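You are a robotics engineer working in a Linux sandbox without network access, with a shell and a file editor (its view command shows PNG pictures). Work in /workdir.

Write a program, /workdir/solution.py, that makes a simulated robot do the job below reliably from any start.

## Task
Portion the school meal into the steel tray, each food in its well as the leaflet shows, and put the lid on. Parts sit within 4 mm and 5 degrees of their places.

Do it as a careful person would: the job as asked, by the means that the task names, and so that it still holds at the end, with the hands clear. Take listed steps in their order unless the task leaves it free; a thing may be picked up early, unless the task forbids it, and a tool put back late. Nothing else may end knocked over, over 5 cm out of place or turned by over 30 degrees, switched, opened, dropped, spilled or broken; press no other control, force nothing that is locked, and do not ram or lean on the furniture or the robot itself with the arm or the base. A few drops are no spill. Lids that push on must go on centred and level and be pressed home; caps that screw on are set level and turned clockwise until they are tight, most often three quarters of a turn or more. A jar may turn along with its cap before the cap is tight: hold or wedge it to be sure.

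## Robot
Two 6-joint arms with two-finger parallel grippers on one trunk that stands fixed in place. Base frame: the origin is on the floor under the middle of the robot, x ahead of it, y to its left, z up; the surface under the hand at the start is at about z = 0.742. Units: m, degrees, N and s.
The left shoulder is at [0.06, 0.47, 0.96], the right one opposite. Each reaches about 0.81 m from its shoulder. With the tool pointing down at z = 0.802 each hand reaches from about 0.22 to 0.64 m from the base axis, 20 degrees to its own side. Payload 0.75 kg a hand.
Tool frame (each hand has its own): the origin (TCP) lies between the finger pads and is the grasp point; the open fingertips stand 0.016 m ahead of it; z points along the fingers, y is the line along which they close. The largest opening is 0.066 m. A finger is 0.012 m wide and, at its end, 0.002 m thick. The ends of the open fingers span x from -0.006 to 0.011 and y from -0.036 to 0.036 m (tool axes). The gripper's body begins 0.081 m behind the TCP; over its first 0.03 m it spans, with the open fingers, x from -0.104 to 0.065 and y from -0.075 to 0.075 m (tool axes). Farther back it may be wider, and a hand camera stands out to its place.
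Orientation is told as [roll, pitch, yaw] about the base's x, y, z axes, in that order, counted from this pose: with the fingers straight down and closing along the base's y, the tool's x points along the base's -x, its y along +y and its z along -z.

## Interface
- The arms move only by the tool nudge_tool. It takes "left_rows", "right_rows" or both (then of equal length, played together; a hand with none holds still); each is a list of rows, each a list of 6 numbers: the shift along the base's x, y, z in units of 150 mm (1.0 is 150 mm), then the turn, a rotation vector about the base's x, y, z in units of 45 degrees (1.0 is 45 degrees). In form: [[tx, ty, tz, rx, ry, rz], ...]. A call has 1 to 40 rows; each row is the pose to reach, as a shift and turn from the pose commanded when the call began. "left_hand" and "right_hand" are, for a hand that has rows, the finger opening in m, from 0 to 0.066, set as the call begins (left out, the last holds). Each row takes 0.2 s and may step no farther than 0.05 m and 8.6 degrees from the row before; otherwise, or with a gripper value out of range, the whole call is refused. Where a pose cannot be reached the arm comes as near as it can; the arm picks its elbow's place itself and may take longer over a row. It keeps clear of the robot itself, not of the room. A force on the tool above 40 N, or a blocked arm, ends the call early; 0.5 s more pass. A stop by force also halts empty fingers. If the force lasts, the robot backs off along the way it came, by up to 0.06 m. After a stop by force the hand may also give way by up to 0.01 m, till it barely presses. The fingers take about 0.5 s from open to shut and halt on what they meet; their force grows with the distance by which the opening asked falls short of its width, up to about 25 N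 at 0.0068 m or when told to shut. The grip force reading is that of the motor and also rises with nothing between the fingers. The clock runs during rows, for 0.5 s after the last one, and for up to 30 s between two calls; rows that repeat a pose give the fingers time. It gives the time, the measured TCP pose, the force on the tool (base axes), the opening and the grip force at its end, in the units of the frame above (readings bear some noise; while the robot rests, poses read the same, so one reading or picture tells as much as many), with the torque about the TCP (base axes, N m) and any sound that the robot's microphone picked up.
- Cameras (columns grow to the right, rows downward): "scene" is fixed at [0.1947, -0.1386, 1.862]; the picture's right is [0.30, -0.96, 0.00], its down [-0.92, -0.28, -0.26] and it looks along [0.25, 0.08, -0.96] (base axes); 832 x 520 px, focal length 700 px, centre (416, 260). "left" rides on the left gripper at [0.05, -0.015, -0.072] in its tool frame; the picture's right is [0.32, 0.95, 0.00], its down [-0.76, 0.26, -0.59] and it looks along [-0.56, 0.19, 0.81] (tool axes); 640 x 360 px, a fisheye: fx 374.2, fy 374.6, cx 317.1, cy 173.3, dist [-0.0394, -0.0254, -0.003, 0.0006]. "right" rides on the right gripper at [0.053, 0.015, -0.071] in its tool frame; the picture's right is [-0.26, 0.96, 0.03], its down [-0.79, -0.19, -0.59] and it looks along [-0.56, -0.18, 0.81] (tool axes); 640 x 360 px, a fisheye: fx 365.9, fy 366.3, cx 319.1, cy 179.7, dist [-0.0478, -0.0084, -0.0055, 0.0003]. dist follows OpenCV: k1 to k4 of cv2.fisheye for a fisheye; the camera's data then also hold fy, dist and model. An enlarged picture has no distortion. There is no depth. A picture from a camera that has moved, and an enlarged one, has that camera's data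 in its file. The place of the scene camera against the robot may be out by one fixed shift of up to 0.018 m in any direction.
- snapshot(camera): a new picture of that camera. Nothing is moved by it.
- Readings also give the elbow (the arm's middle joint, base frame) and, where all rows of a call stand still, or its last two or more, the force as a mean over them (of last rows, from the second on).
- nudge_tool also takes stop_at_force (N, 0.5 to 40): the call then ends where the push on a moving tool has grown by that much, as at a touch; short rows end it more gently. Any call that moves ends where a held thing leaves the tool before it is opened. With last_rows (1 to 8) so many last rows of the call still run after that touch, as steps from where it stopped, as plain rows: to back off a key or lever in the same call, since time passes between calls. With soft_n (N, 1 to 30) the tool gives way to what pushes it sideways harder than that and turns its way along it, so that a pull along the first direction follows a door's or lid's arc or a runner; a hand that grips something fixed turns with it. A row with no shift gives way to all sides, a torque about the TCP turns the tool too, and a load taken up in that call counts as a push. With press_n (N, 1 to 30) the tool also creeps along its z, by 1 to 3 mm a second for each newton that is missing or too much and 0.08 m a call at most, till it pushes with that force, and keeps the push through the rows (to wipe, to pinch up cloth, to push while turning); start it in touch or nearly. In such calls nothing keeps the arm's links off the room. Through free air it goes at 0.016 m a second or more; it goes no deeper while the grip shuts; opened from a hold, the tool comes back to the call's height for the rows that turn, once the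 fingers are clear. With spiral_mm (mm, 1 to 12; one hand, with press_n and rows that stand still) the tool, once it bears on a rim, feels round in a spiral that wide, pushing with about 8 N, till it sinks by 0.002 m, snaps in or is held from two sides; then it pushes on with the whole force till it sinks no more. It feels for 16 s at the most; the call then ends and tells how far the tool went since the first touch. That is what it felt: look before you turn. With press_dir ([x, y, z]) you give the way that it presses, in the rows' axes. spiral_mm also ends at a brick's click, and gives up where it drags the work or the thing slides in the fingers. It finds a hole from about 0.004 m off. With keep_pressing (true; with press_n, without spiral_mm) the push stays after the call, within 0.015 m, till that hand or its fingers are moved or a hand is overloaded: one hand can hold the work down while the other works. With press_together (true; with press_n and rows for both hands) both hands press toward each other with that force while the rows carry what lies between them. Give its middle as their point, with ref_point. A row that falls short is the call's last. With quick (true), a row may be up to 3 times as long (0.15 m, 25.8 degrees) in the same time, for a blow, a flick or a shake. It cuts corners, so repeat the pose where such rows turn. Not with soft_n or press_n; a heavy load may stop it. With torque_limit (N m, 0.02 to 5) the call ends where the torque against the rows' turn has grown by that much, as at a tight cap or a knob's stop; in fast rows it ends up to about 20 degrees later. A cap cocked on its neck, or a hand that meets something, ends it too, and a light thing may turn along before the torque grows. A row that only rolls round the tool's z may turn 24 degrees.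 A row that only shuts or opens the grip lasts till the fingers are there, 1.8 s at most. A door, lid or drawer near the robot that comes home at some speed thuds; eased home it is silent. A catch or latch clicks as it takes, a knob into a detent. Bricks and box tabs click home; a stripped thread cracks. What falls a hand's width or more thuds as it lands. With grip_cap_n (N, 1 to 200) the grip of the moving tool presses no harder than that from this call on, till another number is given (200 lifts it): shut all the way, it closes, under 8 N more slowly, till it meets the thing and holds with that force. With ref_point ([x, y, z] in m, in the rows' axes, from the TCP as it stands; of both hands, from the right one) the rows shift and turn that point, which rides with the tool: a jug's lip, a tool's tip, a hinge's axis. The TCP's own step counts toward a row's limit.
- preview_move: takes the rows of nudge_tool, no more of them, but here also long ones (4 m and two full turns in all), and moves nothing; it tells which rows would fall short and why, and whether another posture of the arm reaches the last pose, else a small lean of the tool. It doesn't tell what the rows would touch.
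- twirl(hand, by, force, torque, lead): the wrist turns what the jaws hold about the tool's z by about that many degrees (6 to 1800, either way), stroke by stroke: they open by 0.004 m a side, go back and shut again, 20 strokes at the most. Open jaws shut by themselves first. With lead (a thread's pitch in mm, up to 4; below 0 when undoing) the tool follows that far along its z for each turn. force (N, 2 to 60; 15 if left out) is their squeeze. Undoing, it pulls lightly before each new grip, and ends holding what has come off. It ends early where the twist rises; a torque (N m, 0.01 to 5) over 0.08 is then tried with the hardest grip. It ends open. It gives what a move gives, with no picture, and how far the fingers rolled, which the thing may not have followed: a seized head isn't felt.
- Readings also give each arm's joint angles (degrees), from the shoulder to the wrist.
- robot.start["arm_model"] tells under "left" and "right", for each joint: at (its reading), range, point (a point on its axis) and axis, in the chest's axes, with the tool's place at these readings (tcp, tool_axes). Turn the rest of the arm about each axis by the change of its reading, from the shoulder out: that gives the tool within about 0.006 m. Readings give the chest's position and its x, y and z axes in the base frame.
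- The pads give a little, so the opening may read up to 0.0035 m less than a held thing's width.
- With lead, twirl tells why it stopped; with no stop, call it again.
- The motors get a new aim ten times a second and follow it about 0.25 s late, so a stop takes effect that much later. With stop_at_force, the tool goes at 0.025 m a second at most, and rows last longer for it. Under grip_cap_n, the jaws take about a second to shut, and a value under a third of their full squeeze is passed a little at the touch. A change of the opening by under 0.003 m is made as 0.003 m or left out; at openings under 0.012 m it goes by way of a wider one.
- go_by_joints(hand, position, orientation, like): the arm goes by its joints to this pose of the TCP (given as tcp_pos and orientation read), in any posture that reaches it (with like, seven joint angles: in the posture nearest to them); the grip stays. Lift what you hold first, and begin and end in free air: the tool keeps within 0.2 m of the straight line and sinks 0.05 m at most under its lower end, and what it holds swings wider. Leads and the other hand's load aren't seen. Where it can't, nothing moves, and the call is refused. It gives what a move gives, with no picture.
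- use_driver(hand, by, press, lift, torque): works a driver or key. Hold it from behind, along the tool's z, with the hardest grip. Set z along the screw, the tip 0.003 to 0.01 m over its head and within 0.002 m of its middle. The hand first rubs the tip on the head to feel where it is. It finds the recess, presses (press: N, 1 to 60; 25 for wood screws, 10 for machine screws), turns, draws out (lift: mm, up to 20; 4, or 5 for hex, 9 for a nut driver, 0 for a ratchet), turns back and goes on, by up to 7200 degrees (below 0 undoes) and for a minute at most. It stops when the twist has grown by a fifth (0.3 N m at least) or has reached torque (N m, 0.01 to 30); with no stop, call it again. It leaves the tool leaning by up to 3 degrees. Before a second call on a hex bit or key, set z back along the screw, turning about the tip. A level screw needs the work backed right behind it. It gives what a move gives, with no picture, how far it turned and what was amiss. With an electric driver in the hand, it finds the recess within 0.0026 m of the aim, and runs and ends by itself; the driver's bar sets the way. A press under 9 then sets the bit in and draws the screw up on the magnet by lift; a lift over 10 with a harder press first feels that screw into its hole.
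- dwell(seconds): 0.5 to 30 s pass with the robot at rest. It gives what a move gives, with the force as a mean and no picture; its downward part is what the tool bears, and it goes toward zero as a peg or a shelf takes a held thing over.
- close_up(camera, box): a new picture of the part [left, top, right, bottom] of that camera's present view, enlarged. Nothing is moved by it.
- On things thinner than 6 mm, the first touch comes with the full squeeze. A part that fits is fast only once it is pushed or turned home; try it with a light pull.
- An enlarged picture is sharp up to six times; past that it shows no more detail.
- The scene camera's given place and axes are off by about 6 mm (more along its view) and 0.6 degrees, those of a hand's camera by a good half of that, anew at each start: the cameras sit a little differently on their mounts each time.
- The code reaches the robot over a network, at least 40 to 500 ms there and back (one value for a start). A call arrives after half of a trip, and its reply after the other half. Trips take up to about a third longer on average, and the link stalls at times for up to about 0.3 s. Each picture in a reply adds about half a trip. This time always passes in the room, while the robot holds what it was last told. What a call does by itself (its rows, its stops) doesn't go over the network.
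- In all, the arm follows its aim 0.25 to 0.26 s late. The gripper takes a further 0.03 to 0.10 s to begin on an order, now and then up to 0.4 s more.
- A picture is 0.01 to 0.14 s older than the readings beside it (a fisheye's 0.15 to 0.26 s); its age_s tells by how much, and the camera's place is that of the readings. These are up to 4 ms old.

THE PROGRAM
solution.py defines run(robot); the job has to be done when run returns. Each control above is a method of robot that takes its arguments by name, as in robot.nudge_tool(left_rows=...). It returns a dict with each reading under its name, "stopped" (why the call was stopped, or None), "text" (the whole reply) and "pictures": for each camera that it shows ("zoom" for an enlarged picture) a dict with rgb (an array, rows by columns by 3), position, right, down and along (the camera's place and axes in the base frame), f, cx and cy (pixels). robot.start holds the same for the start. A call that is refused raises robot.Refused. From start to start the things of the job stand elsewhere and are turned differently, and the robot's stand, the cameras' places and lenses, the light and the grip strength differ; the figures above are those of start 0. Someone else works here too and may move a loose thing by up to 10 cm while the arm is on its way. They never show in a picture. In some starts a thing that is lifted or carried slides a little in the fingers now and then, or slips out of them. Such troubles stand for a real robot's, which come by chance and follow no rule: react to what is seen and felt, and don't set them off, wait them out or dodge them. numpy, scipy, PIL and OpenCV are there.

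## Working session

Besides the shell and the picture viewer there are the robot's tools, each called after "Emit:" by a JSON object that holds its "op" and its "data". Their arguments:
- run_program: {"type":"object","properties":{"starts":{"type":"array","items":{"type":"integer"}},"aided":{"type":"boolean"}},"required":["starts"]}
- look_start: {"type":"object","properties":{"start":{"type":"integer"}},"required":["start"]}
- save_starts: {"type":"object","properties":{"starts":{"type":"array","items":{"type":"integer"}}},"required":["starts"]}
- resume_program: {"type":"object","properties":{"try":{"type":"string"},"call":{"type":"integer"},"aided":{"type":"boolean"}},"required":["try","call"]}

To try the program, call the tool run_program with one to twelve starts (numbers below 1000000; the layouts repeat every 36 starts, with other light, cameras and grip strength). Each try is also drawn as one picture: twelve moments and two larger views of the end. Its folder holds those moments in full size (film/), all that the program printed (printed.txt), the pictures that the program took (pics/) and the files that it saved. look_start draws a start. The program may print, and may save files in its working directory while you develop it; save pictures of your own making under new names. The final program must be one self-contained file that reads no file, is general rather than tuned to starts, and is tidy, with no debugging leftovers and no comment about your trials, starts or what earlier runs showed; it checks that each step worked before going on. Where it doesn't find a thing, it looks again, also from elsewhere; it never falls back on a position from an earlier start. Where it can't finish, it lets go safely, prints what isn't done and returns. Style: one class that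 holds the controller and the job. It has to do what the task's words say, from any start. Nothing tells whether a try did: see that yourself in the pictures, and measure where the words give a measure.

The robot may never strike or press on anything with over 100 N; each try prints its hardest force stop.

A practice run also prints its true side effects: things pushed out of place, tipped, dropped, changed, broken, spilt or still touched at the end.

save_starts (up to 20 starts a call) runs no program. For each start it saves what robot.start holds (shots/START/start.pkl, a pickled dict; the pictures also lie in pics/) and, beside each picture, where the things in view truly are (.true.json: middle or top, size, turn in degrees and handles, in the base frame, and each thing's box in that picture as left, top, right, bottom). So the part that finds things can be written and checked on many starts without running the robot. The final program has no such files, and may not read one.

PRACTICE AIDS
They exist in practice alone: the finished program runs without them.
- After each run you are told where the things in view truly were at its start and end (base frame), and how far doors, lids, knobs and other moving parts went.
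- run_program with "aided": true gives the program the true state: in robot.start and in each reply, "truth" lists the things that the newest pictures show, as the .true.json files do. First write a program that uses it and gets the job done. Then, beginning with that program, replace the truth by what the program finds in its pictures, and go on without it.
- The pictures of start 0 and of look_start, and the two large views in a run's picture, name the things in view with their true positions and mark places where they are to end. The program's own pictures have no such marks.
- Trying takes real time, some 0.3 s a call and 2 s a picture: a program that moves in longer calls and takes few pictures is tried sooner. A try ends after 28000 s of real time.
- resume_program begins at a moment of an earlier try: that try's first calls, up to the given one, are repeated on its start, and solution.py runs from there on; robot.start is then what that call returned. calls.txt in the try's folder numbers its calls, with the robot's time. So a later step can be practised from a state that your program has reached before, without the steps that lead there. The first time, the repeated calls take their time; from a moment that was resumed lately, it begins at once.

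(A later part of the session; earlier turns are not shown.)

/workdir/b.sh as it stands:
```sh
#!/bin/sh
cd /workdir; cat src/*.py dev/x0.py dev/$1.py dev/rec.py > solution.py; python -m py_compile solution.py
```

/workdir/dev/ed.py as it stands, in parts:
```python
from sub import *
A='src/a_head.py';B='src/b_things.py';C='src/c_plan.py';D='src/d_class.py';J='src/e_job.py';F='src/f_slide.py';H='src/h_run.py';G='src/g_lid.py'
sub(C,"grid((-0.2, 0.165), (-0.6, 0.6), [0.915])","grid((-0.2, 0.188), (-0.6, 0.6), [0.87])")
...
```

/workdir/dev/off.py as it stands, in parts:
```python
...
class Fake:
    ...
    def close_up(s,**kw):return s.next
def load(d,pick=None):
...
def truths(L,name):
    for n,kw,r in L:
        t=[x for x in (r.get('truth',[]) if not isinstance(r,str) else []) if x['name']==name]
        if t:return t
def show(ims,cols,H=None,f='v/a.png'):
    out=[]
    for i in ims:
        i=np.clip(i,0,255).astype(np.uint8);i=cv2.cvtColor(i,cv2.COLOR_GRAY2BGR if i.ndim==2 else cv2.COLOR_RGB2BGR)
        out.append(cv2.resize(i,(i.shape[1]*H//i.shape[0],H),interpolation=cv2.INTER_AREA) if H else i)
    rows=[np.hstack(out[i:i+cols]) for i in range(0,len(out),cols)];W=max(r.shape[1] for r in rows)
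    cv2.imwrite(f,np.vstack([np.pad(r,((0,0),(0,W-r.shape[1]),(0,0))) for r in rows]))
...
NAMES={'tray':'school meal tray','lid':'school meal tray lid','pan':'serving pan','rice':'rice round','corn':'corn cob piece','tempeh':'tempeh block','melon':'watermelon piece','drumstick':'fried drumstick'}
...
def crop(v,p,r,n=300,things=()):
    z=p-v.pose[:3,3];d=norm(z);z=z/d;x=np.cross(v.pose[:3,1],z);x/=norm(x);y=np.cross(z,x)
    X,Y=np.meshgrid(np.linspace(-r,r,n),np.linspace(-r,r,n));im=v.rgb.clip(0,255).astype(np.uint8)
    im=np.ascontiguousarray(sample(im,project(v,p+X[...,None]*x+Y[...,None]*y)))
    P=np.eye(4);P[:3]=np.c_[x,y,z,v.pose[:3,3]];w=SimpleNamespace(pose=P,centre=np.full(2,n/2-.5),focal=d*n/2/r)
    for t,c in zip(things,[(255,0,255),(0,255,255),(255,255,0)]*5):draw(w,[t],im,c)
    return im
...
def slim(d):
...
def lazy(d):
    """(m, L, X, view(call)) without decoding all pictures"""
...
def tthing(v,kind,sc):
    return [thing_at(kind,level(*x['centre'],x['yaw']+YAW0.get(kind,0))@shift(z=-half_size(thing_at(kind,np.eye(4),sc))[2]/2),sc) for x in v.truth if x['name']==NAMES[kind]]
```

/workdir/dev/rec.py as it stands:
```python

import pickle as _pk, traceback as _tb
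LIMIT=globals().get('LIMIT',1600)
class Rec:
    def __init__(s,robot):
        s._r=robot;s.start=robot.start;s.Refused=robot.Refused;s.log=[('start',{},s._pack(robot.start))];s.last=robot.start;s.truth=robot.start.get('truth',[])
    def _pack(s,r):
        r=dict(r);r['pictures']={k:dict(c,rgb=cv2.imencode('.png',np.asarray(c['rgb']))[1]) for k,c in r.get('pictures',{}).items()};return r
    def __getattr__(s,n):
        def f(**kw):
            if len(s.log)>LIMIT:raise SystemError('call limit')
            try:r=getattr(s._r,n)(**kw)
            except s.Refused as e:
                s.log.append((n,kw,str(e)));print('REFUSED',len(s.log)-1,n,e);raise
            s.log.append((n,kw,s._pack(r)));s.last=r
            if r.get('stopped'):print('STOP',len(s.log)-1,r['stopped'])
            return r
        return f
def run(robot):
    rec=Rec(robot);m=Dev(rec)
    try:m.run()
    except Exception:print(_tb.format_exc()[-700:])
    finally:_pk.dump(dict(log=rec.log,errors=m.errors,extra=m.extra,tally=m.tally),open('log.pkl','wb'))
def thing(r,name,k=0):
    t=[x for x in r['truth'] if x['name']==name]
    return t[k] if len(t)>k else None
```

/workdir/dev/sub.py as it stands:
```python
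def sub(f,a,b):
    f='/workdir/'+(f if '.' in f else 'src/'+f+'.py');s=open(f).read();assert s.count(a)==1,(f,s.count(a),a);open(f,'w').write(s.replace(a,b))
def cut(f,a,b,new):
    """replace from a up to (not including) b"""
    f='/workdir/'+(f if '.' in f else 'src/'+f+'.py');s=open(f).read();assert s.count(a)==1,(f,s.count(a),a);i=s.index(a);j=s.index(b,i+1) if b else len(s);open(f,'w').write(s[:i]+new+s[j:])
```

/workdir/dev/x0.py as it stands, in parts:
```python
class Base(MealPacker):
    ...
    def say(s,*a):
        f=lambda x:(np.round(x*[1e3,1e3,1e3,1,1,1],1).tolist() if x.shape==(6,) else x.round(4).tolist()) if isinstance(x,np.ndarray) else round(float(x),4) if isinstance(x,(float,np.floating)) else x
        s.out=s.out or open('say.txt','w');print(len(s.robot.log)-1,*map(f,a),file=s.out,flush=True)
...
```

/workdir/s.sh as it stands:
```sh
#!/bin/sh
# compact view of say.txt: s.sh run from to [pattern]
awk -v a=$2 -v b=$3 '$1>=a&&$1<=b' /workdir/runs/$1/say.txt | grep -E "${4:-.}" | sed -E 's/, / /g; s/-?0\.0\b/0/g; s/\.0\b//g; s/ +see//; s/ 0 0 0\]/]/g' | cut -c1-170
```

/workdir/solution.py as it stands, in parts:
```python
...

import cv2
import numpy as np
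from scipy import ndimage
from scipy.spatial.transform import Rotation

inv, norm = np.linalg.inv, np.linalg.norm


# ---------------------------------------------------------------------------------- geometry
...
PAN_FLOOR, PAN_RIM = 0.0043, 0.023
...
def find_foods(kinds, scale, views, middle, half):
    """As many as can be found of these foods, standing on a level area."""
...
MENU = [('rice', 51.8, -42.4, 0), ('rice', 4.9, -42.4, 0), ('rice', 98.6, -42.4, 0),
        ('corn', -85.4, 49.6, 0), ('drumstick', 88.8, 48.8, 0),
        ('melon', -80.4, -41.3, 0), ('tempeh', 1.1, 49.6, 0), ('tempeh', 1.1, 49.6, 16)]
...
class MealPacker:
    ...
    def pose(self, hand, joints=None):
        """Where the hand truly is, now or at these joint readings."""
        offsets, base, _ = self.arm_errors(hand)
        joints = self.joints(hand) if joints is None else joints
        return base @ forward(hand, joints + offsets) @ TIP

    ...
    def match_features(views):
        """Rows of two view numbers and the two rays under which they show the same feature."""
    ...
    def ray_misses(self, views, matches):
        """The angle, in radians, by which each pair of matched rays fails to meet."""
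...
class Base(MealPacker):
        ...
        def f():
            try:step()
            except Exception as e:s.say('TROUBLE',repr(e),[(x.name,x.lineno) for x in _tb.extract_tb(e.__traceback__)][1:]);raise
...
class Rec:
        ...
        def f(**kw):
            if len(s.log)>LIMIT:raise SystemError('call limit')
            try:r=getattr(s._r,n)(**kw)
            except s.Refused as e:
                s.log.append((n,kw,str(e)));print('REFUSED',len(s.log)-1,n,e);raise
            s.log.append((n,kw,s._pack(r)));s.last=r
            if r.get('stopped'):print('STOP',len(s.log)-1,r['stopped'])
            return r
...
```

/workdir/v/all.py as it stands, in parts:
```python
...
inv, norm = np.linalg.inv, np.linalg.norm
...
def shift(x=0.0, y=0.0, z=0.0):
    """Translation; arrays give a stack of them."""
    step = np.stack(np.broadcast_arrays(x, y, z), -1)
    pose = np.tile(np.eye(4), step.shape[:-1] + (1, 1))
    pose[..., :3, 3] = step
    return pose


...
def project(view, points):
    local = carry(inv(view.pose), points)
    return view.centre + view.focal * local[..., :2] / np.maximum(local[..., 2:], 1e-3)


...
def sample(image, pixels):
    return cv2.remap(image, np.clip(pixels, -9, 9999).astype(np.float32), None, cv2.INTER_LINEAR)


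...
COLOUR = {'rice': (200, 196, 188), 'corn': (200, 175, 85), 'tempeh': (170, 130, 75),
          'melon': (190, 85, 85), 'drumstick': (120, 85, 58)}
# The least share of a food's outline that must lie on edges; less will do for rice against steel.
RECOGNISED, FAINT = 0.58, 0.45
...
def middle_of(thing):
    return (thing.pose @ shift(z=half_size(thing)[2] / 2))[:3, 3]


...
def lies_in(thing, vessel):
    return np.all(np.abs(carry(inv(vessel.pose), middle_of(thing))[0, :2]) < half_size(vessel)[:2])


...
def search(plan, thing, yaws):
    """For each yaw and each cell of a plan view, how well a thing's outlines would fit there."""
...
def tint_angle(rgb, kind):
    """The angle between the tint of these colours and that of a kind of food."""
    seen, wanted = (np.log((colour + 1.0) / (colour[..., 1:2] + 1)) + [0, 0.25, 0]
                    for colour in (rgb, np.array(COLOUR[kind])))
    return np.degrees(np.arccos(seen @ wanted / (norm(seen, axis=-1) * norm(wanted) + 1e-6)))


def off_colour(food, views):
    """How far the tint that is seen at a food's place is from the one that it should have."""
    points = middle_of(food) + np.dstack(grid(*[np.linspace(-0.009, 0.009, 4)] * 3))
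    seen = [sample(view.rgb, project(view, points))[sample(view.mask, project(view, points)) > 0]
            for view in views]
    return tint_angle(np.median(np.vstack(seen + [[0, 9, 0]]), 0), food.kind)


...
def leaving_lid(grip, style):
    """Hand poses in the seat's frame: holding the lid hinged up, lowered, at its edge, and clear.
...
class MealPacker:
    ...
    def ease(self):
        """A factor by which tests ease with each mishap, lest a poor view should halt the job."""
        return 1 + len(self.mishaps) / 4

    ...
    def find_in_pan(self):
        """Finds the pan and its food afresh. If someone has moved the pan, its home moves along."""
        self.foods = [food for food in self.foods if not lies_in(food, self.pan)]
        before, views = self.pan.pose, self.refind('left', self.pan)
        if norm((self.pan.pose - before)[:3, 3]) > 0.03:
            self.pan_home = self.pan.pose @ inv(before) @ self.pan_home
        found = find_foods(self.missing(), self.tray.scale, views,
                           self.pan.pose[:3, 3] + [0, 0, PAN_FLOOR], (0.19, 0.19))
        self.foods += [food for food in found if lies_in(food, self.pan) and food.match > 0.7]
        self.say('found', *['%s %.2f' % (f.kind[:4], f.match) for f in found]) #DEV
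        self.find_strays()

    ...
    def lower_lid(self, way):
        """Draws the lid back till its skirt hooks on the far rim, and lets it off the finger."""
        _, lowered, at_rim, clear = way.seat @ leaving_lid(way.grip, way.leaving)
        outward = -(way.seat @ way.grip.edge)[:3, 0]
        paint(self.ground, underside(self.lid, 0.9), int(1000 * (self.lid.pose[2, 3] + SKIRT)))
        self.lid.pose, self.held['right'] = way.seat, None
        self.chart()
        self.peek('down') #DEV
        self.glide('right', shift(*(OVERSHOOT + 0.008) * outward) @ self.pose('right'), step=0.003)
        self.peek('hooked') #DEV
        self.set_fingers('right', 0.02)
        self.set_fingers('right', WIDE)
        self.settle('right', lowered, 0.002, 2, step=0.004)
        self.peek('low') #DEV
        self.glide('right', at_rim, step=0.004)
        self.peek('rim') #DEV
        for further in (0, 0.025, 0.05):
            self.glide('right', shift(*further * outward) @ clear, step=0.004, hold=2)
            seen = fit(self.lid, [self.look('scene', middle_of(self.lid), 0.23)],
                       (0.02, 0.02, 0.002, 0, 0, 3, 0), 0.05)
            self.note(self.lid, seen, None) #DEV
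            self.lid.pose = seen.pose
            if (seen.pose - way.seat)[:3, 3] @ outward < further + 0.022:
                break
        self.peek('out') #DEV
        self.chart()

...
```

View /workdir/v/a.png

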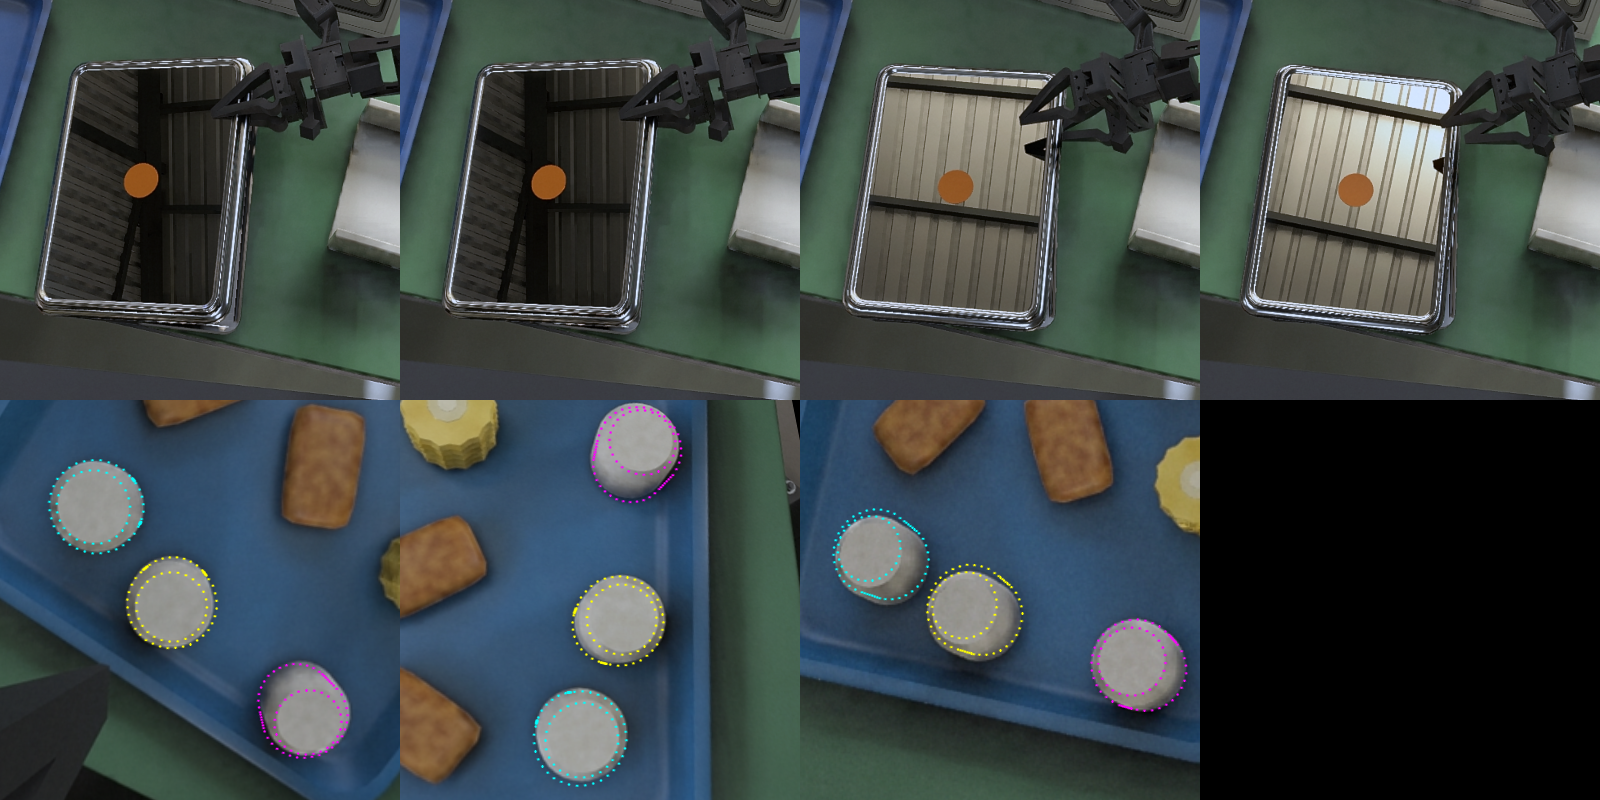

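```bash
cd /workdir/dev
cat > t91.py <<'E'
from off import *
for d in sys.argv[1:]:
    m,L,X,view=lazy(d)
    V=[view(i) for i in m.pics[:24]];M=m.match_features(V);e=np.abs(m.ray_misses(V,M))<.002;g=(M[:,:2]>=4).astype(int)+(M[:,:2]>=14)
    print(d[5:],'inliers',{'slr'[a]+'slr'[b]:int((e&(g[:,0]==a)&(g[:,1]==b)).sum()) for a,b in((0,1),(0,2),(1,1),(1,2),(2,2))})
    c,a,pan=[x for x in X if x[2].kind=='pan'][0];sc=[x for x in X if x[2].kind=='tray'][0][2].scale;vs=[view(i) for i in [i for i in m.pics if i<=c][-3:]]
    for name,w in(('all',vs),('hand',vs[:2])):
        F=find_foods([k for k,*_ in MENU],sc,w,pan.pose[:3,3]+[0,0,PAN_FLOOR],(.19,.19));print('  ',name,*['%s%.2f/%.1f'%(f.kind[0],f.match,f.seen) for f in F],flush=True)
E
python t91.py runs/045_start545 runs/044_start528 runs/045_start538 runs/042_start299 runs/045_start537
python - <<'E'
import pickle
L=pickle.load(open('/workdir/runs/045_start540/slim.pkl','rb'))['log']
open('/workdir/solution.py','w').write('''
import numpy as np
K=%r
BOX=%r
def run(robot):
    def peek(tag):
        T=robot.close_up(**BOX)['truth']
        print(tag,*[(np.round(np.array(x['centre'])*1e3).astype(int).tolist(),x['yaw'],x['tilt']) for n in('school meal tray','school meal tray lid','corn cob piece') for x in T if x['name']==n])
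    for i in (0,1):
        r=robot.nudge_tool(**K[i]);peek('open%%d %%s'%%(i,[l for l in r['text'].split('\\n') if 'sound' in l.lower() or 'heard' in l.lower()]))
    r=robot.nudge_tool(**K[2]);peek('low')
'''%([L[i][1] for i in(976,977,978)],L[975][1]))
for i in(976,977,978):print([l for l in L[i][2]['text'].split('\n') if not l.startswith(('left','right','chest'))])
E
```

```text
045_start545 inliers {'sl': 187, 'sr': 1041, 'll': 2190, 'lr': 1238, 'rr': 2390}
   all t0.90/3.0 m0.90/3.0 t0.81/3.0 c0.79/3.0 r0.70/3.0 r0.68/3.0 d0.71/3.0 r0.65/3.0
   hand t0.91/2.0 m0.89/2.0 t0.82/2.0 r0.72/2.0 r0.71/2.0 c0.79/2.0 r0.67/2.0 d0.67/2.0
044_start528 inliers {'sl': 267, 'sr': 696, 'll': 1360, 'lr': 1448, 'rr': 2307}
   all t1.00/3.0 m0.97/3.0 t0.93/3.0 d0.96/3.0 c0.91/3.0 r0.85/3.0 r0.82/3.0 r0.81/3.0
   hand t1.00/2.0 t1.00/2.0 m0.96/2.0 d0.99/2.0 r0.89/2.0 c0.89/2.0 r0.85/2.0 r0.83/2.0
045_start538 inliers {'sl': 330, 'sr': 680, 'll': 1198, 'lr': 969, 'rr': 1647}
   all t1.00/3.0 t1.00/3.0 r0.90/3.0 r0.88/2.9 d0.98/3.0 m0.98/3.0 r0.86/3.0 c0.90/3.0
   hand t1.00/2.0 t0.99/2.0 r0.91/2.0 r0.87/1.9 m1.00/2.0 r0.85/2.0 d0.94/2.0 c0.85/2.0
042_start299 inliers {'sl': 647, 'sr': 394, 'll': 1453, 'lr': 1952, 'rr': 1863}
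   all m0.99/3.0 t1.00/3.0 d0.92/3.0 c0.91/3.0 t0.96/3.0 r0.88/3.0 r0.85/3.0 r0.85/3.0
   hand m0.98/2.0 d0.95/2.0 t1.00/2.0 t1.00/2.0 r0.92/2.0 r0.86/2.0 r0.86/2.0 c0.89/2.0
045_start537 inliers {'sl': 577, 'sr': 558, 'll': 1936, 'lr': 1776, 'rr': 1863}
   all t0.99/3.0 m0.97/3.0 t0.97/3.0 d0.97/3.0 c0.90/3.0 r0.80/3.0 r0.79/3.0
   hand t1.00/2.0 t0.99/2.0 m0.98/2.0 d0.99/2.0 c0.86/2.0
['time_s: 2727.7']
['time_s: 2729.4']
['time_s: 2733.8']
```

Emit:
{"op": "resume_program", "data": {"try": "045_start540", "call": 975, "aided": true}}

```text
start 540: the program ran to its end; ended at 2736 s after 6 calls; force stops 0; side effects: wj cover is still touched; picture: runs/046_start540/film.png
truly, at the start (base frame, m): school meal tray middle [0.436, -0.109, 0.765], turned -79.0 degrees; rice round middle [0.406, 0.309, 0.765], turned -38.0 degrees; rice round middle [0.41, 0.203, 0.765], turned 122.0 degrees; rice round middle [0.399, 0.138, 0.765], turned -16.0 degrees; tempeh block middle [0.484, 0.287, 0.755], turned 138.0 degrees; tempeh block middle [0.478, 0.216, 0.755], turned -167.0 degrees; fried drumstick middle [0.582, 0.239, 0.762], turned -34.0 degrees; corn cob piece middle [0.483, 0.148, 0.764], turned 17.0 degrees; watermelon piece middle [0.571, 0.16, 0.758], turned -85.0 degrees; school meal tray lid middle [0.431, -0.378, 0.797], turned 15.0 degrees; serving pan middle [0.49, 0.214, 0.754], turned -95.0 degrees; lid stand middle [0.429, -0.365, 0.769], turned -100.0 degrees
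truly, at the end (base frame, m): school meal tray middle [0.381, -0.105, 0.765], turned -86.0 degrees; rice round middle [0.381, -0.139, 0.764], turned 78.0 degrees; rice round middle [0.477, -0.139, 0.764], turned 39.0 degrees; rice round middle [0.431, -0.139, 0.764], turned -152.0 degrees; tempeh block middle [0.38, -0.042, 0.754], turned 178.0 degrees; tempeh block middle [0.381, -0.045, 0.77], turned -1.0 degrees; fried drumstick middle [0.467, -0.046, 0.761], turned 0.0 degrees; corn cob piece middle [0.293, -0.052, 0.763], turned 26.0 degrees; watermelon piece middle [0.301, -0.162, 0.757], turned -64.0 degrees; school meal tray lid middle [0.38, -0.095, 0.807], turned 90.0 degrees; lid stand middle [0.428, -0.366, 0.769], turned -101.0 degrees; leaflet middle [0.762, -0.149, 0.886], turned -99.0 degrees; serving pan middle [0.489, 0.219, 0.754], turned -96.0 degrees
open0 [] ([379, -95, 765], -90.0, 0) ([379, -88, 822], 89.0, 19) ([294, -47, 763], 24.0, 0)
open1 [] ([379, -95, 765], -90.0, 0) ([379, -90, 811], 89.0, 12) ([294, -47, 763], 24.0, 0)
low ([381, -105, 765], -86.0, 0) ([380, -95, 807], 90.0, 9) ([293, -52, 763], 26.0, 0)
```

```bash
cd /workdir/dev; python - <<'E'
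import pickle
L=pickle.load(open('/workdir/runs/045_start540/slim.pkl','rb'))['log']
open('/workdir/solution.py','w').write('''
import numpy as np
K=%r
BOX=%r
def run(robot):
    def peek(tag):
        T=robot.close_up(**BOX)['truth']
        print(tag,*[str([*np.round(np.array(x['centre'])*1e3).astype(int).tolist(),int(x['yaw']),x['tilt']]).replace(',','') for n in('school meal tray','school meal tray lid','watermelon piece') for x in T if x['name']==n])
    for i in (0,1):r=robot.nudge_tool(**K[i])
    R=np.array([[0]*6]+K[2]['right_rows'])
    for i in range(0,14,2):
        r=robot.nudge_tool(right_rows=(R[i+1:i+3]-R[i]).tolist());peek(i)
'''%([L[i][1] for i in(976,977,978)],L[975][1]))
E
```

```text
(no output)
```

Emit:
{"op": "resume_program", "data": {"try": "045_start540", "call": 975, "aided": true}}

```text
start 540: the program ran to its end; ended at 2744 s after 16 calls; force stops 0; side effects: wj cover is still touched; picture: runs/047_start540/film.png
truly, at the start (base frame, m): school meal tray middle [0.436, -0.109, 0.765], turned -79.0 degrees; rice round middle [0.406, 0.309, 0.765], turned -38.0 degrees; rice round middle [0.41, 0.203, 0.765], turned 122.0 degrees; rice round middle [0.399, 0.138, 0.765], turned -16.0 degrees; tempeh block middle [0.484, 0.287, 0.755], turned 138.0 degrees; tempeh block middle [0.478, 0.216, 0.755], turned -167.0 degrees; fried drumstick middle [0.582, 0.239, 0.762], turned -34.0 degrees; corn cob piece middle [0.483, 0.148, 0.764], turned 17.0 degrees; watermelon piece middle [0.571, 0.16, 0.758], turned -85.0 degrees; school meal tray lid middle [0.431, -0.378, 0.797], turned 15.0 degrees; serving pan middle [0.49, 0.214, 0.754], turned -95.0 degrees; lid stand middle [0.429, -0.365, 0.769],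 turned -100.0 degrees
truly, at the end (base frame, m): school meal tray middle [0.378, -0.098, 0.765], turned -89.0 degrees; school meal tray lid middle [0.38, -0.097, 0.805], turned 91.0 degrees; lid stand middle [0.428, -0.366, 0.769], turned -101.0 degrees; leaflet middle [0.762, -0.149, 0.886], turned -99.0 degrees; serving pan middle [0.489, 0.219, 0.754], turned -96.0 degrees
0 [379 -95 765 -90 0] [379 -91 810 89 12] [298 -137 757 -89 0]
2 [379 -95 765 -90 0] [379 -92 809 89 11] [298 -137 757 -89 0]
4 [378 -98 765 -89 0] [380 -97 808 91 11] [297 -141 757 -86 0]
6 [378 -98 765 -89 0] [380 -97 808 91 10] [297 -141 757 -86 0]
8 [378 -98 765 -89 0] [380 -97 806 91 10] [297 -141 757 -86 0]
10 [378 -98 765 -89 0] [380 -97 806 91 9] [297 -141 757 -86 0]
12 [378 -98 765 -89 0] [380 -97 805 91 9] [297 -141 757 -86 0]
```

```bash
cd /workdir; cat > dev/t92.py <<'E'
import glob,re,sys,numpy as np
for f in sorted(sum([glob.glob('/workdir/runs/%s*/say.txt'%a) for a in sys.argv[1:]],[])):
    S={}
    for l in open(f):
        p=l.split()
        if p[1] in('under','down','hooked','low','out') and 'out' not in S:S[p[1]]=l
    if len(S)<5 or 'tray' not in S['down']:continue
    g=lambda k:[np.array(eval(x)) for x in re.findall(r'\[[^\]]*\]',S[k])]
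    u=g('under');h=re.search(r'\] (-?\d+) (\d+) (\w)',S['under']).groups();mv=lambda a,b:'%.0f/%.0f'%(np.linalg.norm((g(a)[1]-g(b)[1])[:2]),abs(g(a)[1][5]-g(b)[1][5]))
    print(f.split('/')[3][9:],'%s%.0f'%('LS'[int(np.abs(u[0]).max()>.13)],1e3*np.abs(u[0]).min()),*h,'st%d'%u[-1][0],'|',mv('down','hooked'),mv('hooked','low'),mv('low','out'),'| out',g('out')[0][[0,1,3]].round().astype(int))
E
python dev/t92.py 039 04
```

```text
290 S40 -15 0 F st20 | 0/0 0/0 0/0 | out [0 1 0]
295 L60 0 180 T st20 | 1/1 0/0 17/3 | out [ 1 -1  0]
297 L40 0 0 F st20 | 4/1 0/0 18/2 | out [1 0 0]
302 S0 0 180 T st20 | 5/0 0/0 15/0 | out [-1  2  0]
305 L20 0 0 F st30 | 5/0 0/0 0/0 | out [ 0 -4  2]
314 L60 -30 0 T st28 | 5/0 0/0 0/0 | out [2 0 0]
301 S60 15 0 F st20 | 2/0 0/0 0/0 | out [1 2 0]
303 S60 15 0 F st20 | 4/0 0/0 0/0 | out [0 2 0]
316 S40 15 0 T st20 | 1/0 0/0 0/0 | out [0 0 0]
318 L0 -30 180 F st28 | 1/0 1/0 0/0 | out [-3  1  0]
12 L60 -15 0 F st28 | 0/0 0/0 0/0 | out [ 0 -2  0]
27 S20 -15 0 F st28 | 4/1 1/0 1/0 | out [-4  0  1]
299 S60 -15 180 T st20 | 0/0 0/0 0/0 | out [ 2 10  2]
35 L60 15 180 T st30 | 5/0 0/0 0/0 | out [ -6 -10   2]
400 S20 0 0 F st28 | 3/0 0/0 0/0 | out [-1 -8  2]
2 S40 -15 180 T st20 | 2/0 0/0 0/0 | out [ 1 11  2]
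507 S40 0 0 F st30 | 1/0 0/0 0/0 | out [4 1 1]
510 S20 0 0 F st20 | 2/1 0/0 20/1 | out [-1  1  0]
512 S60 15 180 F st28 | 0/0 0/0 0/0 | out [-4  1  1]
514 S0 0 0 T st28 | 4/1 0/0 0/0 | out [1 3 0]
522 L100 30 180 T st20 | 4/1 1/0 1/0 | out [0 0 0]
523 S0 0 0 F st20 | 3/1 0/0 20/0 | out [0 1 0]
524 L80 -15 0 F st28 | 2/1 0/0 0/0 | out [-1  0  2]
526 L60 0 0 T st20 | 3/1 0/0 17/3 | out [-1  0  0]
527 S20 0 0 F st28 | 7/0 0/0 0/0 | out [0 1 0]
528 S60 15 0 F st20 | 4/1 0/0 0/0 | out [1 2 0]
535 L80 15 180 T st28 | 1/1 0/0 0/0 | out [1 0 0]
536 L20 0 0 F st30 | 0/0 1/0 1/0 | out [2 1 0]
537 L80 -15 0 F st20 | 1/0 0/0 0/0 | out [ 1 -1  0]
538 L80 15 180 T st20 | 0/0 0/0 0/0 | out [-1  0  0]
540 L80 15 0 F st30 | 0/0 9/3 0/0 | out [ 0 10  2]
545 L100 30 180 F st20 | 0/0 0/0 0/0 | out [ 1 -1  0]
```

```bash
cd /workdir; python - <<'E'
s=open('solution.py').read()
s=s[:s.index('    for i in range(0,14,2)')]+'''    import cv2
    ims=[];last=R[0]
    for t in (3,3.5,4,4.5,5,5.5,6,7):
        P=R[int(t)]+(t%1)*(R[int(t)+1]-R[int(t)])
        r=robot.nudge_tool(right_rows=[((P-last)*f).tolist() for f in(.25,.5,.75,1)]);peek(t);last=P
        ims.append(np.asarray(robot.snapshot(camera='right')['pictures']['right']['rgb'])[...,::-1])
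    cv2.imwrite('hand.png',np.hstack([ims[0],ims[-1]]))
'''
open('solution.py','w').write(s)
E
```

```text
(no output)
```

Emit:
{"op": "resume_program", "data": {"try": "045_start540", "call": 975, "aided": true}}

```text
start 540: the program ran to its end; ended at 2755 s after 26 calls; force stops 0; side effects: wj cover is still touched; picture: runs/048_start540/film.png
truly, at the start (base frame, m): school meal tray middle [0.436, -0.109, 0.765], turned -79.0 degrees; rice round middle [0.406, 0.309, 0.765], turned -38.0 degrees; rice round middle [0.41, 0.203, 0.765], turned 122.0 degrees; rice round middle [0.399, 0.138, 0.765], turned -16.0 degrees; tempeh block middle [0.484, 0.287, 0.755], turned 138.0 degrees; tempeh block middle [0.478, 0.216, 0.755], turned -167.0 degrees; fried drumstick middle [0.582, 0.239, 0.762], turned -34.0 degrees; corn cob piece middle [0.483, 0.148, 0.764], turned 17.0 degrees; watermelon piece middle [0.571, 0.16, 0.758], turned -85.0 degrees; school meal tray lid middle [0.431, -0.378, 0.797], turned 15.0 degrees; serving pan middle [0.49, 0.214, 0.754], turned -95.0 degrees; lid stand middle [0.429, -0.365, 0.769], turned -100.0 degrees
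truly, at the end (base frame, m): school meal tray middle [0.377, -0.098, 0.765], turned -89.0 degrees; rice round middle [0.381, -0.137, 0.764], turned 77.0 degrees; rice round middle [0.475, -0.138, 0.764], turned 40.0 degrees; rice round middle [0.43, -0.137, 0.764], turned -154.0 degrees; watermelon piece middle [0.297, -0.142, 0.757], turned -83.0 degrees; school meal tray lid middle [0.381, -0.094, 0.809], turned 91.0 degrees; lid stand middle [0.428, -0.366, 0.769], turned -101.0 degrees; leaflet middle [0.762, -0.149, 0.886], turned -99.0 degrees; serving pan middle [0.489, 0.219, 0.754], turned -96.0 degrees
3 [377 -98 765 -89 0] [382 -94 810 91 11] [297 -142 757 -83 0]
3.5 [377 -98 765 -89 0] [382 -94 810 91 11] [297 -142 757 -83 0]
4 [377 -98 765 -89 0] [382 -94 809 91 11] [297 -142 757 -83 0]
4.5 [377 -98 765 -89 0] [382 -94 810 91 11] [297 -142 757 -83 0]
5 [377 -98 765 -89 0] [382 -94 809 91 11] [297 -142 757 -83 0]
5.5 [377 -98 765 -89 0] [382 -94 809 91 11] [297 -142 757 -83 0]
6 [377 -98 765 -89 0] [382 -94 809 91 11] [297 -142 757 -83 0]
7 [377 -98 765 -89 0] [381 -94 809 91 10] [297 -142 757 -83 0]
```

View /workdir/runs/048_start540/hand.png

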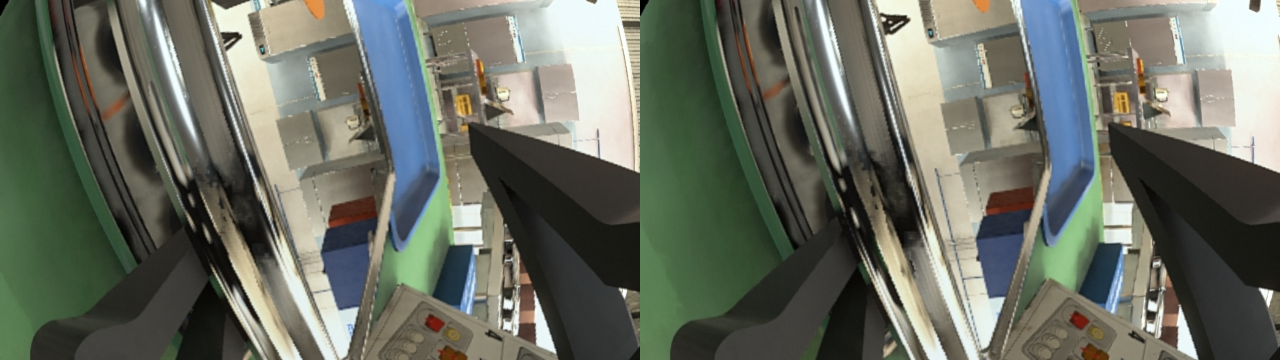

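```bash
cd /workdir; python - <<'E'
s=open('solution.py').read()
s=s[:s.index('    for i in (0,1):r=')]+'''    for j in range(3):
        robot.nudge_tool(right_rows=[[0,-k/150,0,0,0,0] for k in(1,2)]);peek('pull')
    for i in range(3):robot.nudge_tool(**K[i]);peek(i)
'''
open('solution.py','w').write(s)
E
```

```text
(no output)
```

Emit:
{"op": "resume_program", "data": {"try": "045_start540", "call": 975, "aided": true}}

```text
start 540: the program ran to its end; ended at 2742 s after 12 calls; force stops 0; side effects: wj cover is still touched; picture: runs/049_start540/film.png
truly, at the start (base frame, m): school meal tray middle [0.436, -0.109, 0.765], turned -79.0 degrees; rice round middle [0.406, 0.309, 0.765], turned -38.0 degrees; rice round middle [0.41, 0.203, 0.765], turned 122.0 degrees; rice round middle [0.399, 0.138, 0.765], turned -16.0 degrees; tempeh block middle [0.484, 0.287, 0.755], turned 138.0 degrees; tempeh block middle [0.478, 0.216, 0.755], turned -167.0 degrees; fried drumstick middle [0.582, 0.239, 0.762], turned -34.0 degrees; corn cob piece middle [0.483, 0.148, 0.764], turned 17.0 degrees; watermelon piece middle [0.571, 0.16, 0.758], turned -85.0 degrees; school meal tray lid middle [0.431, -0.378, 0.797], turned 15.0 degrees; serving pan middle [0.49, 0.214, 0.754], turned -95.0 degrees; lid stand middle [0.429, -0.365, 0.769], turned -100.0 degrees
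truly, at the end (base frame, m): school meal tray middle [0.377, -0.099, 0.765], turned -89.0 degrees; school meal tray lid middle [0.379, -0.099, 0.804], turned 91.0 degrees; lid stand middle [0.428, -0.366, 0.769], turned -101.0 degrees; leaflet middle [0.762, -0.149, 0.886], turned -99.0 degrees; serving pan middle [0.489, 0.219, 0.754], turned -96.0 degrees
pull [379 -96 765 -90 0] [379 -88 825 89 20] [298 -137 757 -89 0]
pull [379 -96 765 -90 0] [379 -89 824 89 20] [298 -137 757 -89 0]
pull [379 -97 765 -90 0] [379 -90 824 89 20] [298 -138 757 -89 0]
0 [379 -97 765 -90 0] [379 -91 821 89 18] [298 -138 757 -89 0]
1 [379 -97 765 -90 0] [379 -93 809 89 11] [298 -138 757 -89 0]
2 [377 -99 765 -89 0] [379 -99 804 91 8] [296 -139 757 -88 0]
```

```bash
cd /workdir/dev && cat > e_.py <<'E'
from sub import *
sub('g_lid','''        _, lowered, at_rim, clear = way.seat @ leaving_lid(way.grip, way.leaving)
        outward = -(way.seat @ way.grip.edge)[:3, 0]
''','''        outward = -(way.seat @ way.grip.edge)[:3, 0]
        seat = shift(*0.004 * outward) @ way.seat  # the tray comes along a little
        _, lowered, at_rim, clear = seat @ leaving_lid(way.grip, way.leaving)
''')
sub('g_lid',"self.held['right'] = way.seat, None","self.held['right'] = seat, None")
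sub('g_lid','OVERSHOOT + 0.008','OVERSHOOT + 0.012')
sub('g_lid','(seen.pose - way.seat)','(seen.pose - seat)')
sub('e_job','''        self.foods += [food for food in found if lies_in(food, self.pan) and food.match > 0.7]
''','''        usual = np.median([food.match for food in found] + [0.9, 0.9])
        upright = RECOGNISED + (min(0.78 * usual, 0.7) - RECOGNISED) / self.ease()
        self.foods += [food for food in found if lies_in(food, self.pan) and food.match > upright]
''')
E
python e_.py; cat > t93.py <<'E'
from off import *
for d in sys.argv[1:]:
    m,L,X,view=lazy(d)
    c,a,pan=[x for x in X if x[2].kind=='pan'][0];sc=[x for x in X if x[2].kind=='tray'][0][2].scale;vs=[view(i) for i in [i for i in m.pics if i<=c][-3:]]
    G=middle_of(pan)-truths(L,NAMES['pan'])[0]['centre'];o=[]
    for k in COLOUR:
        T=max((tthing(v,k,sc) for v in vs),key=len);q=[]
        for t in T:t.pose=shift(*G)@t.pose;q.append(off_colour(t,vs))
        o.append('%s%.0f'%(k[0],max(q,default=-1)))
    print(d[14:],*o,'strays',open(d+'/say.txt').read().count('stray'),end=' | ',flush=True)
E
python t93.py $(cd ..; ls -d runs/04[2345]*); ../s.sh 045_start537 0 200 'found|stray'
```

```text
12 r8 c17 t17 m18 d14 strays 0 | 2 r3 c4 t6 m3 d8 strays 0 | 27 r7 c7 t6 m6 d14 strays 0 | 299 r10 c6 t12 m3 d4 strays 0 | 35 r3 c8 t13 m10 d10 strays 0 | 400 r30 c7 t8 m10 d14 strays 3 | 2 r2 c3 t7 m4 d5 strays 0 | 507 r3 c7 t4 m13 d8 strays 0 | 510 r5 c2 t6 m10 d7 strays 0 | 512 r2 c5 t7 m8 d2 strays 0 | 514 r1 c2 t3 m3 d6 strays 0 | 522 r9 c9 t9 m5 d28 strays 0 | 523 r3 c14 t3 m15 d3 strays 0 | 524 r5 c4 t4 m13 d7 strays 0 | 526 r4 c18 t5 m12 d9 strays 0 | 527 r5 c9 t20 m15 d7 strays 0 | 528 r8 c5 t4 m4 d10 strays 0 | 82 found temp 0.99 melo 0.97 temp 0.97 drum 0.97 corn 0.90 rice 0.80 rice 0.79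 rice 0.80Traceback (most recent call last):
  File "/workdir/dev/t93.py", line 4, in <module>
    c,a,pan=[x for x in X if x[2].kind=='pan'][0];sc=[x for x in X if x[2].kind=='tray'][0][2].scale;vs=[view(i) for i in [i for i in m.pics if i<=c][-3:]]
            ~~~~~~~~~~~~~~~~~~~~~~~~~~~~~~~~~~^^^
IndexError: list index out of range
```

```bash
cd /workdir/dev && python t93.py $(cd ..; ls -d runs/045*); cat > t94.py <<'E'
from off import *
ims=[]
for d in sys.argv[1:]:
    m,L,X,view=lazy(d)
    c,a,pan=[x for x in X if x[2].kind=='pan'][0];vs=[view(i) for i in [i for i in m.pics if i<=c][-3:]]
    T=max((tthing(v,'rice',1) for v in vs),key=len);print(d,m.gain)
    for v in vs:print([sample(v.rgb,project(v,middle_of(t)[None,None])).ravel().round().astype(int).tolist() for t in T]);ims.append(crop(v,middle_of(pan),.17,220))
show(ims,6)
E
echo; python t94.py runs/045_start537 runs/042_start400
```

```text
535 r9 c11 t16 m3 d22 strays 0 | 536 r3 c4 t4 m7 d1 strays 0 | 537 r33 c10 t5 m5 d9 strays 0 | 538 r4 c11 t4 m22 d20 strays 0 | 540 r6 c10 t3 m12 d10 strays 0 | 545 r6 c12 t11 m16 d10 strays 113 | 
runs/045_start537 {'left': array([0.88, 1.03, 1.13]), 'right': array([0.95, 0.99, 1.07]), 'scene': array([0.95, 1.  , 1.05], dtype=float32)}
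[[222, 261, 257], [223, 256, 239], [223, 262, 251]]
[[223, 259, 244], [222, 249, 232], [223, 255, 239]]
[[242, 254, 240], [242, 254, 243], [242, 254, 246]]
runs/042_start400 {'left': array([0.98, 0.98, 1.04]), 'right': array([0.95, 0.98, 1.09]), 'scene': array([0.97, 0.97, 1.06], dtype=float32)}
[[227, 233, 234], [228, 233, 254], [228, 234, 249]]
[[232, 237, 237], [231, 236, 258], [232, 237, 254]]
[[205, 197, 194], [248, 246, 243], [234, 225, 218]]
```

View /workdir/v/a.png

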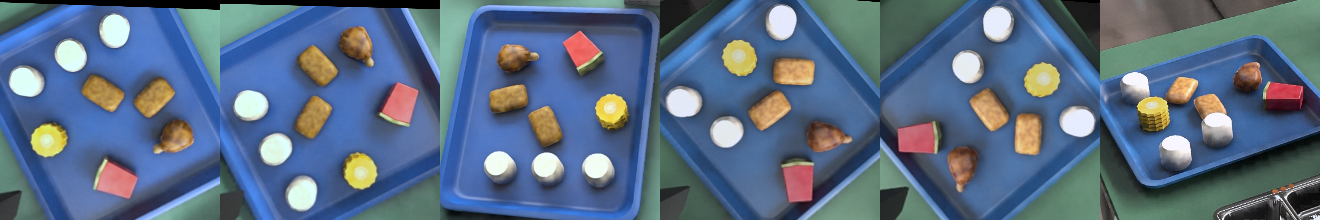

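```bash
cd /workdir/dev && cat > e_.py <<'E'
from sub import *
sub('b_things',"for colour in (rgb, np.array(COLOUR[kind])))","for colour in (np.minimum(rgb, GLARE), np.array(COLOUR[kind])))")
sub('b_things',"# The least share of a food","GLARE = 220  # brighter colours may have been clipped by the camera\n# The least share of a food")
E
python e_.py; python t91.py runs/045_start537 runs/042_start400 | grep -v inl; cd ..; ./b.sh x5; cp -r src v/src_c10b
```

```text
   all t0.99/3.0 m0.97/3.0 t0.97/3.0 d0.97/3.0 c0.90/3.0 r0.80/3.0 r0.80/3.0 r0.79/3.0
   hand t1.00/2.0 t0.99/2.0 m0.98/2.0 d0.99/2.0 c0.86/2.0 r0.80/2.0 r0.80/2.0 r0.79/2.0
   all t1.00/3.0 m0.97/3.0 d0.96/3.0 t0.92/3.0 c0.91/3.0 r0.81/3.0 r0.79/3.0 r0.77/3.0
   hand t0.99/2.0 t1.00/2.0 d0.99/2.0 m0.96/2.0 r0.83/2.0 c0.90/2.0 r0.79/2.0 r0.79/2.0
```

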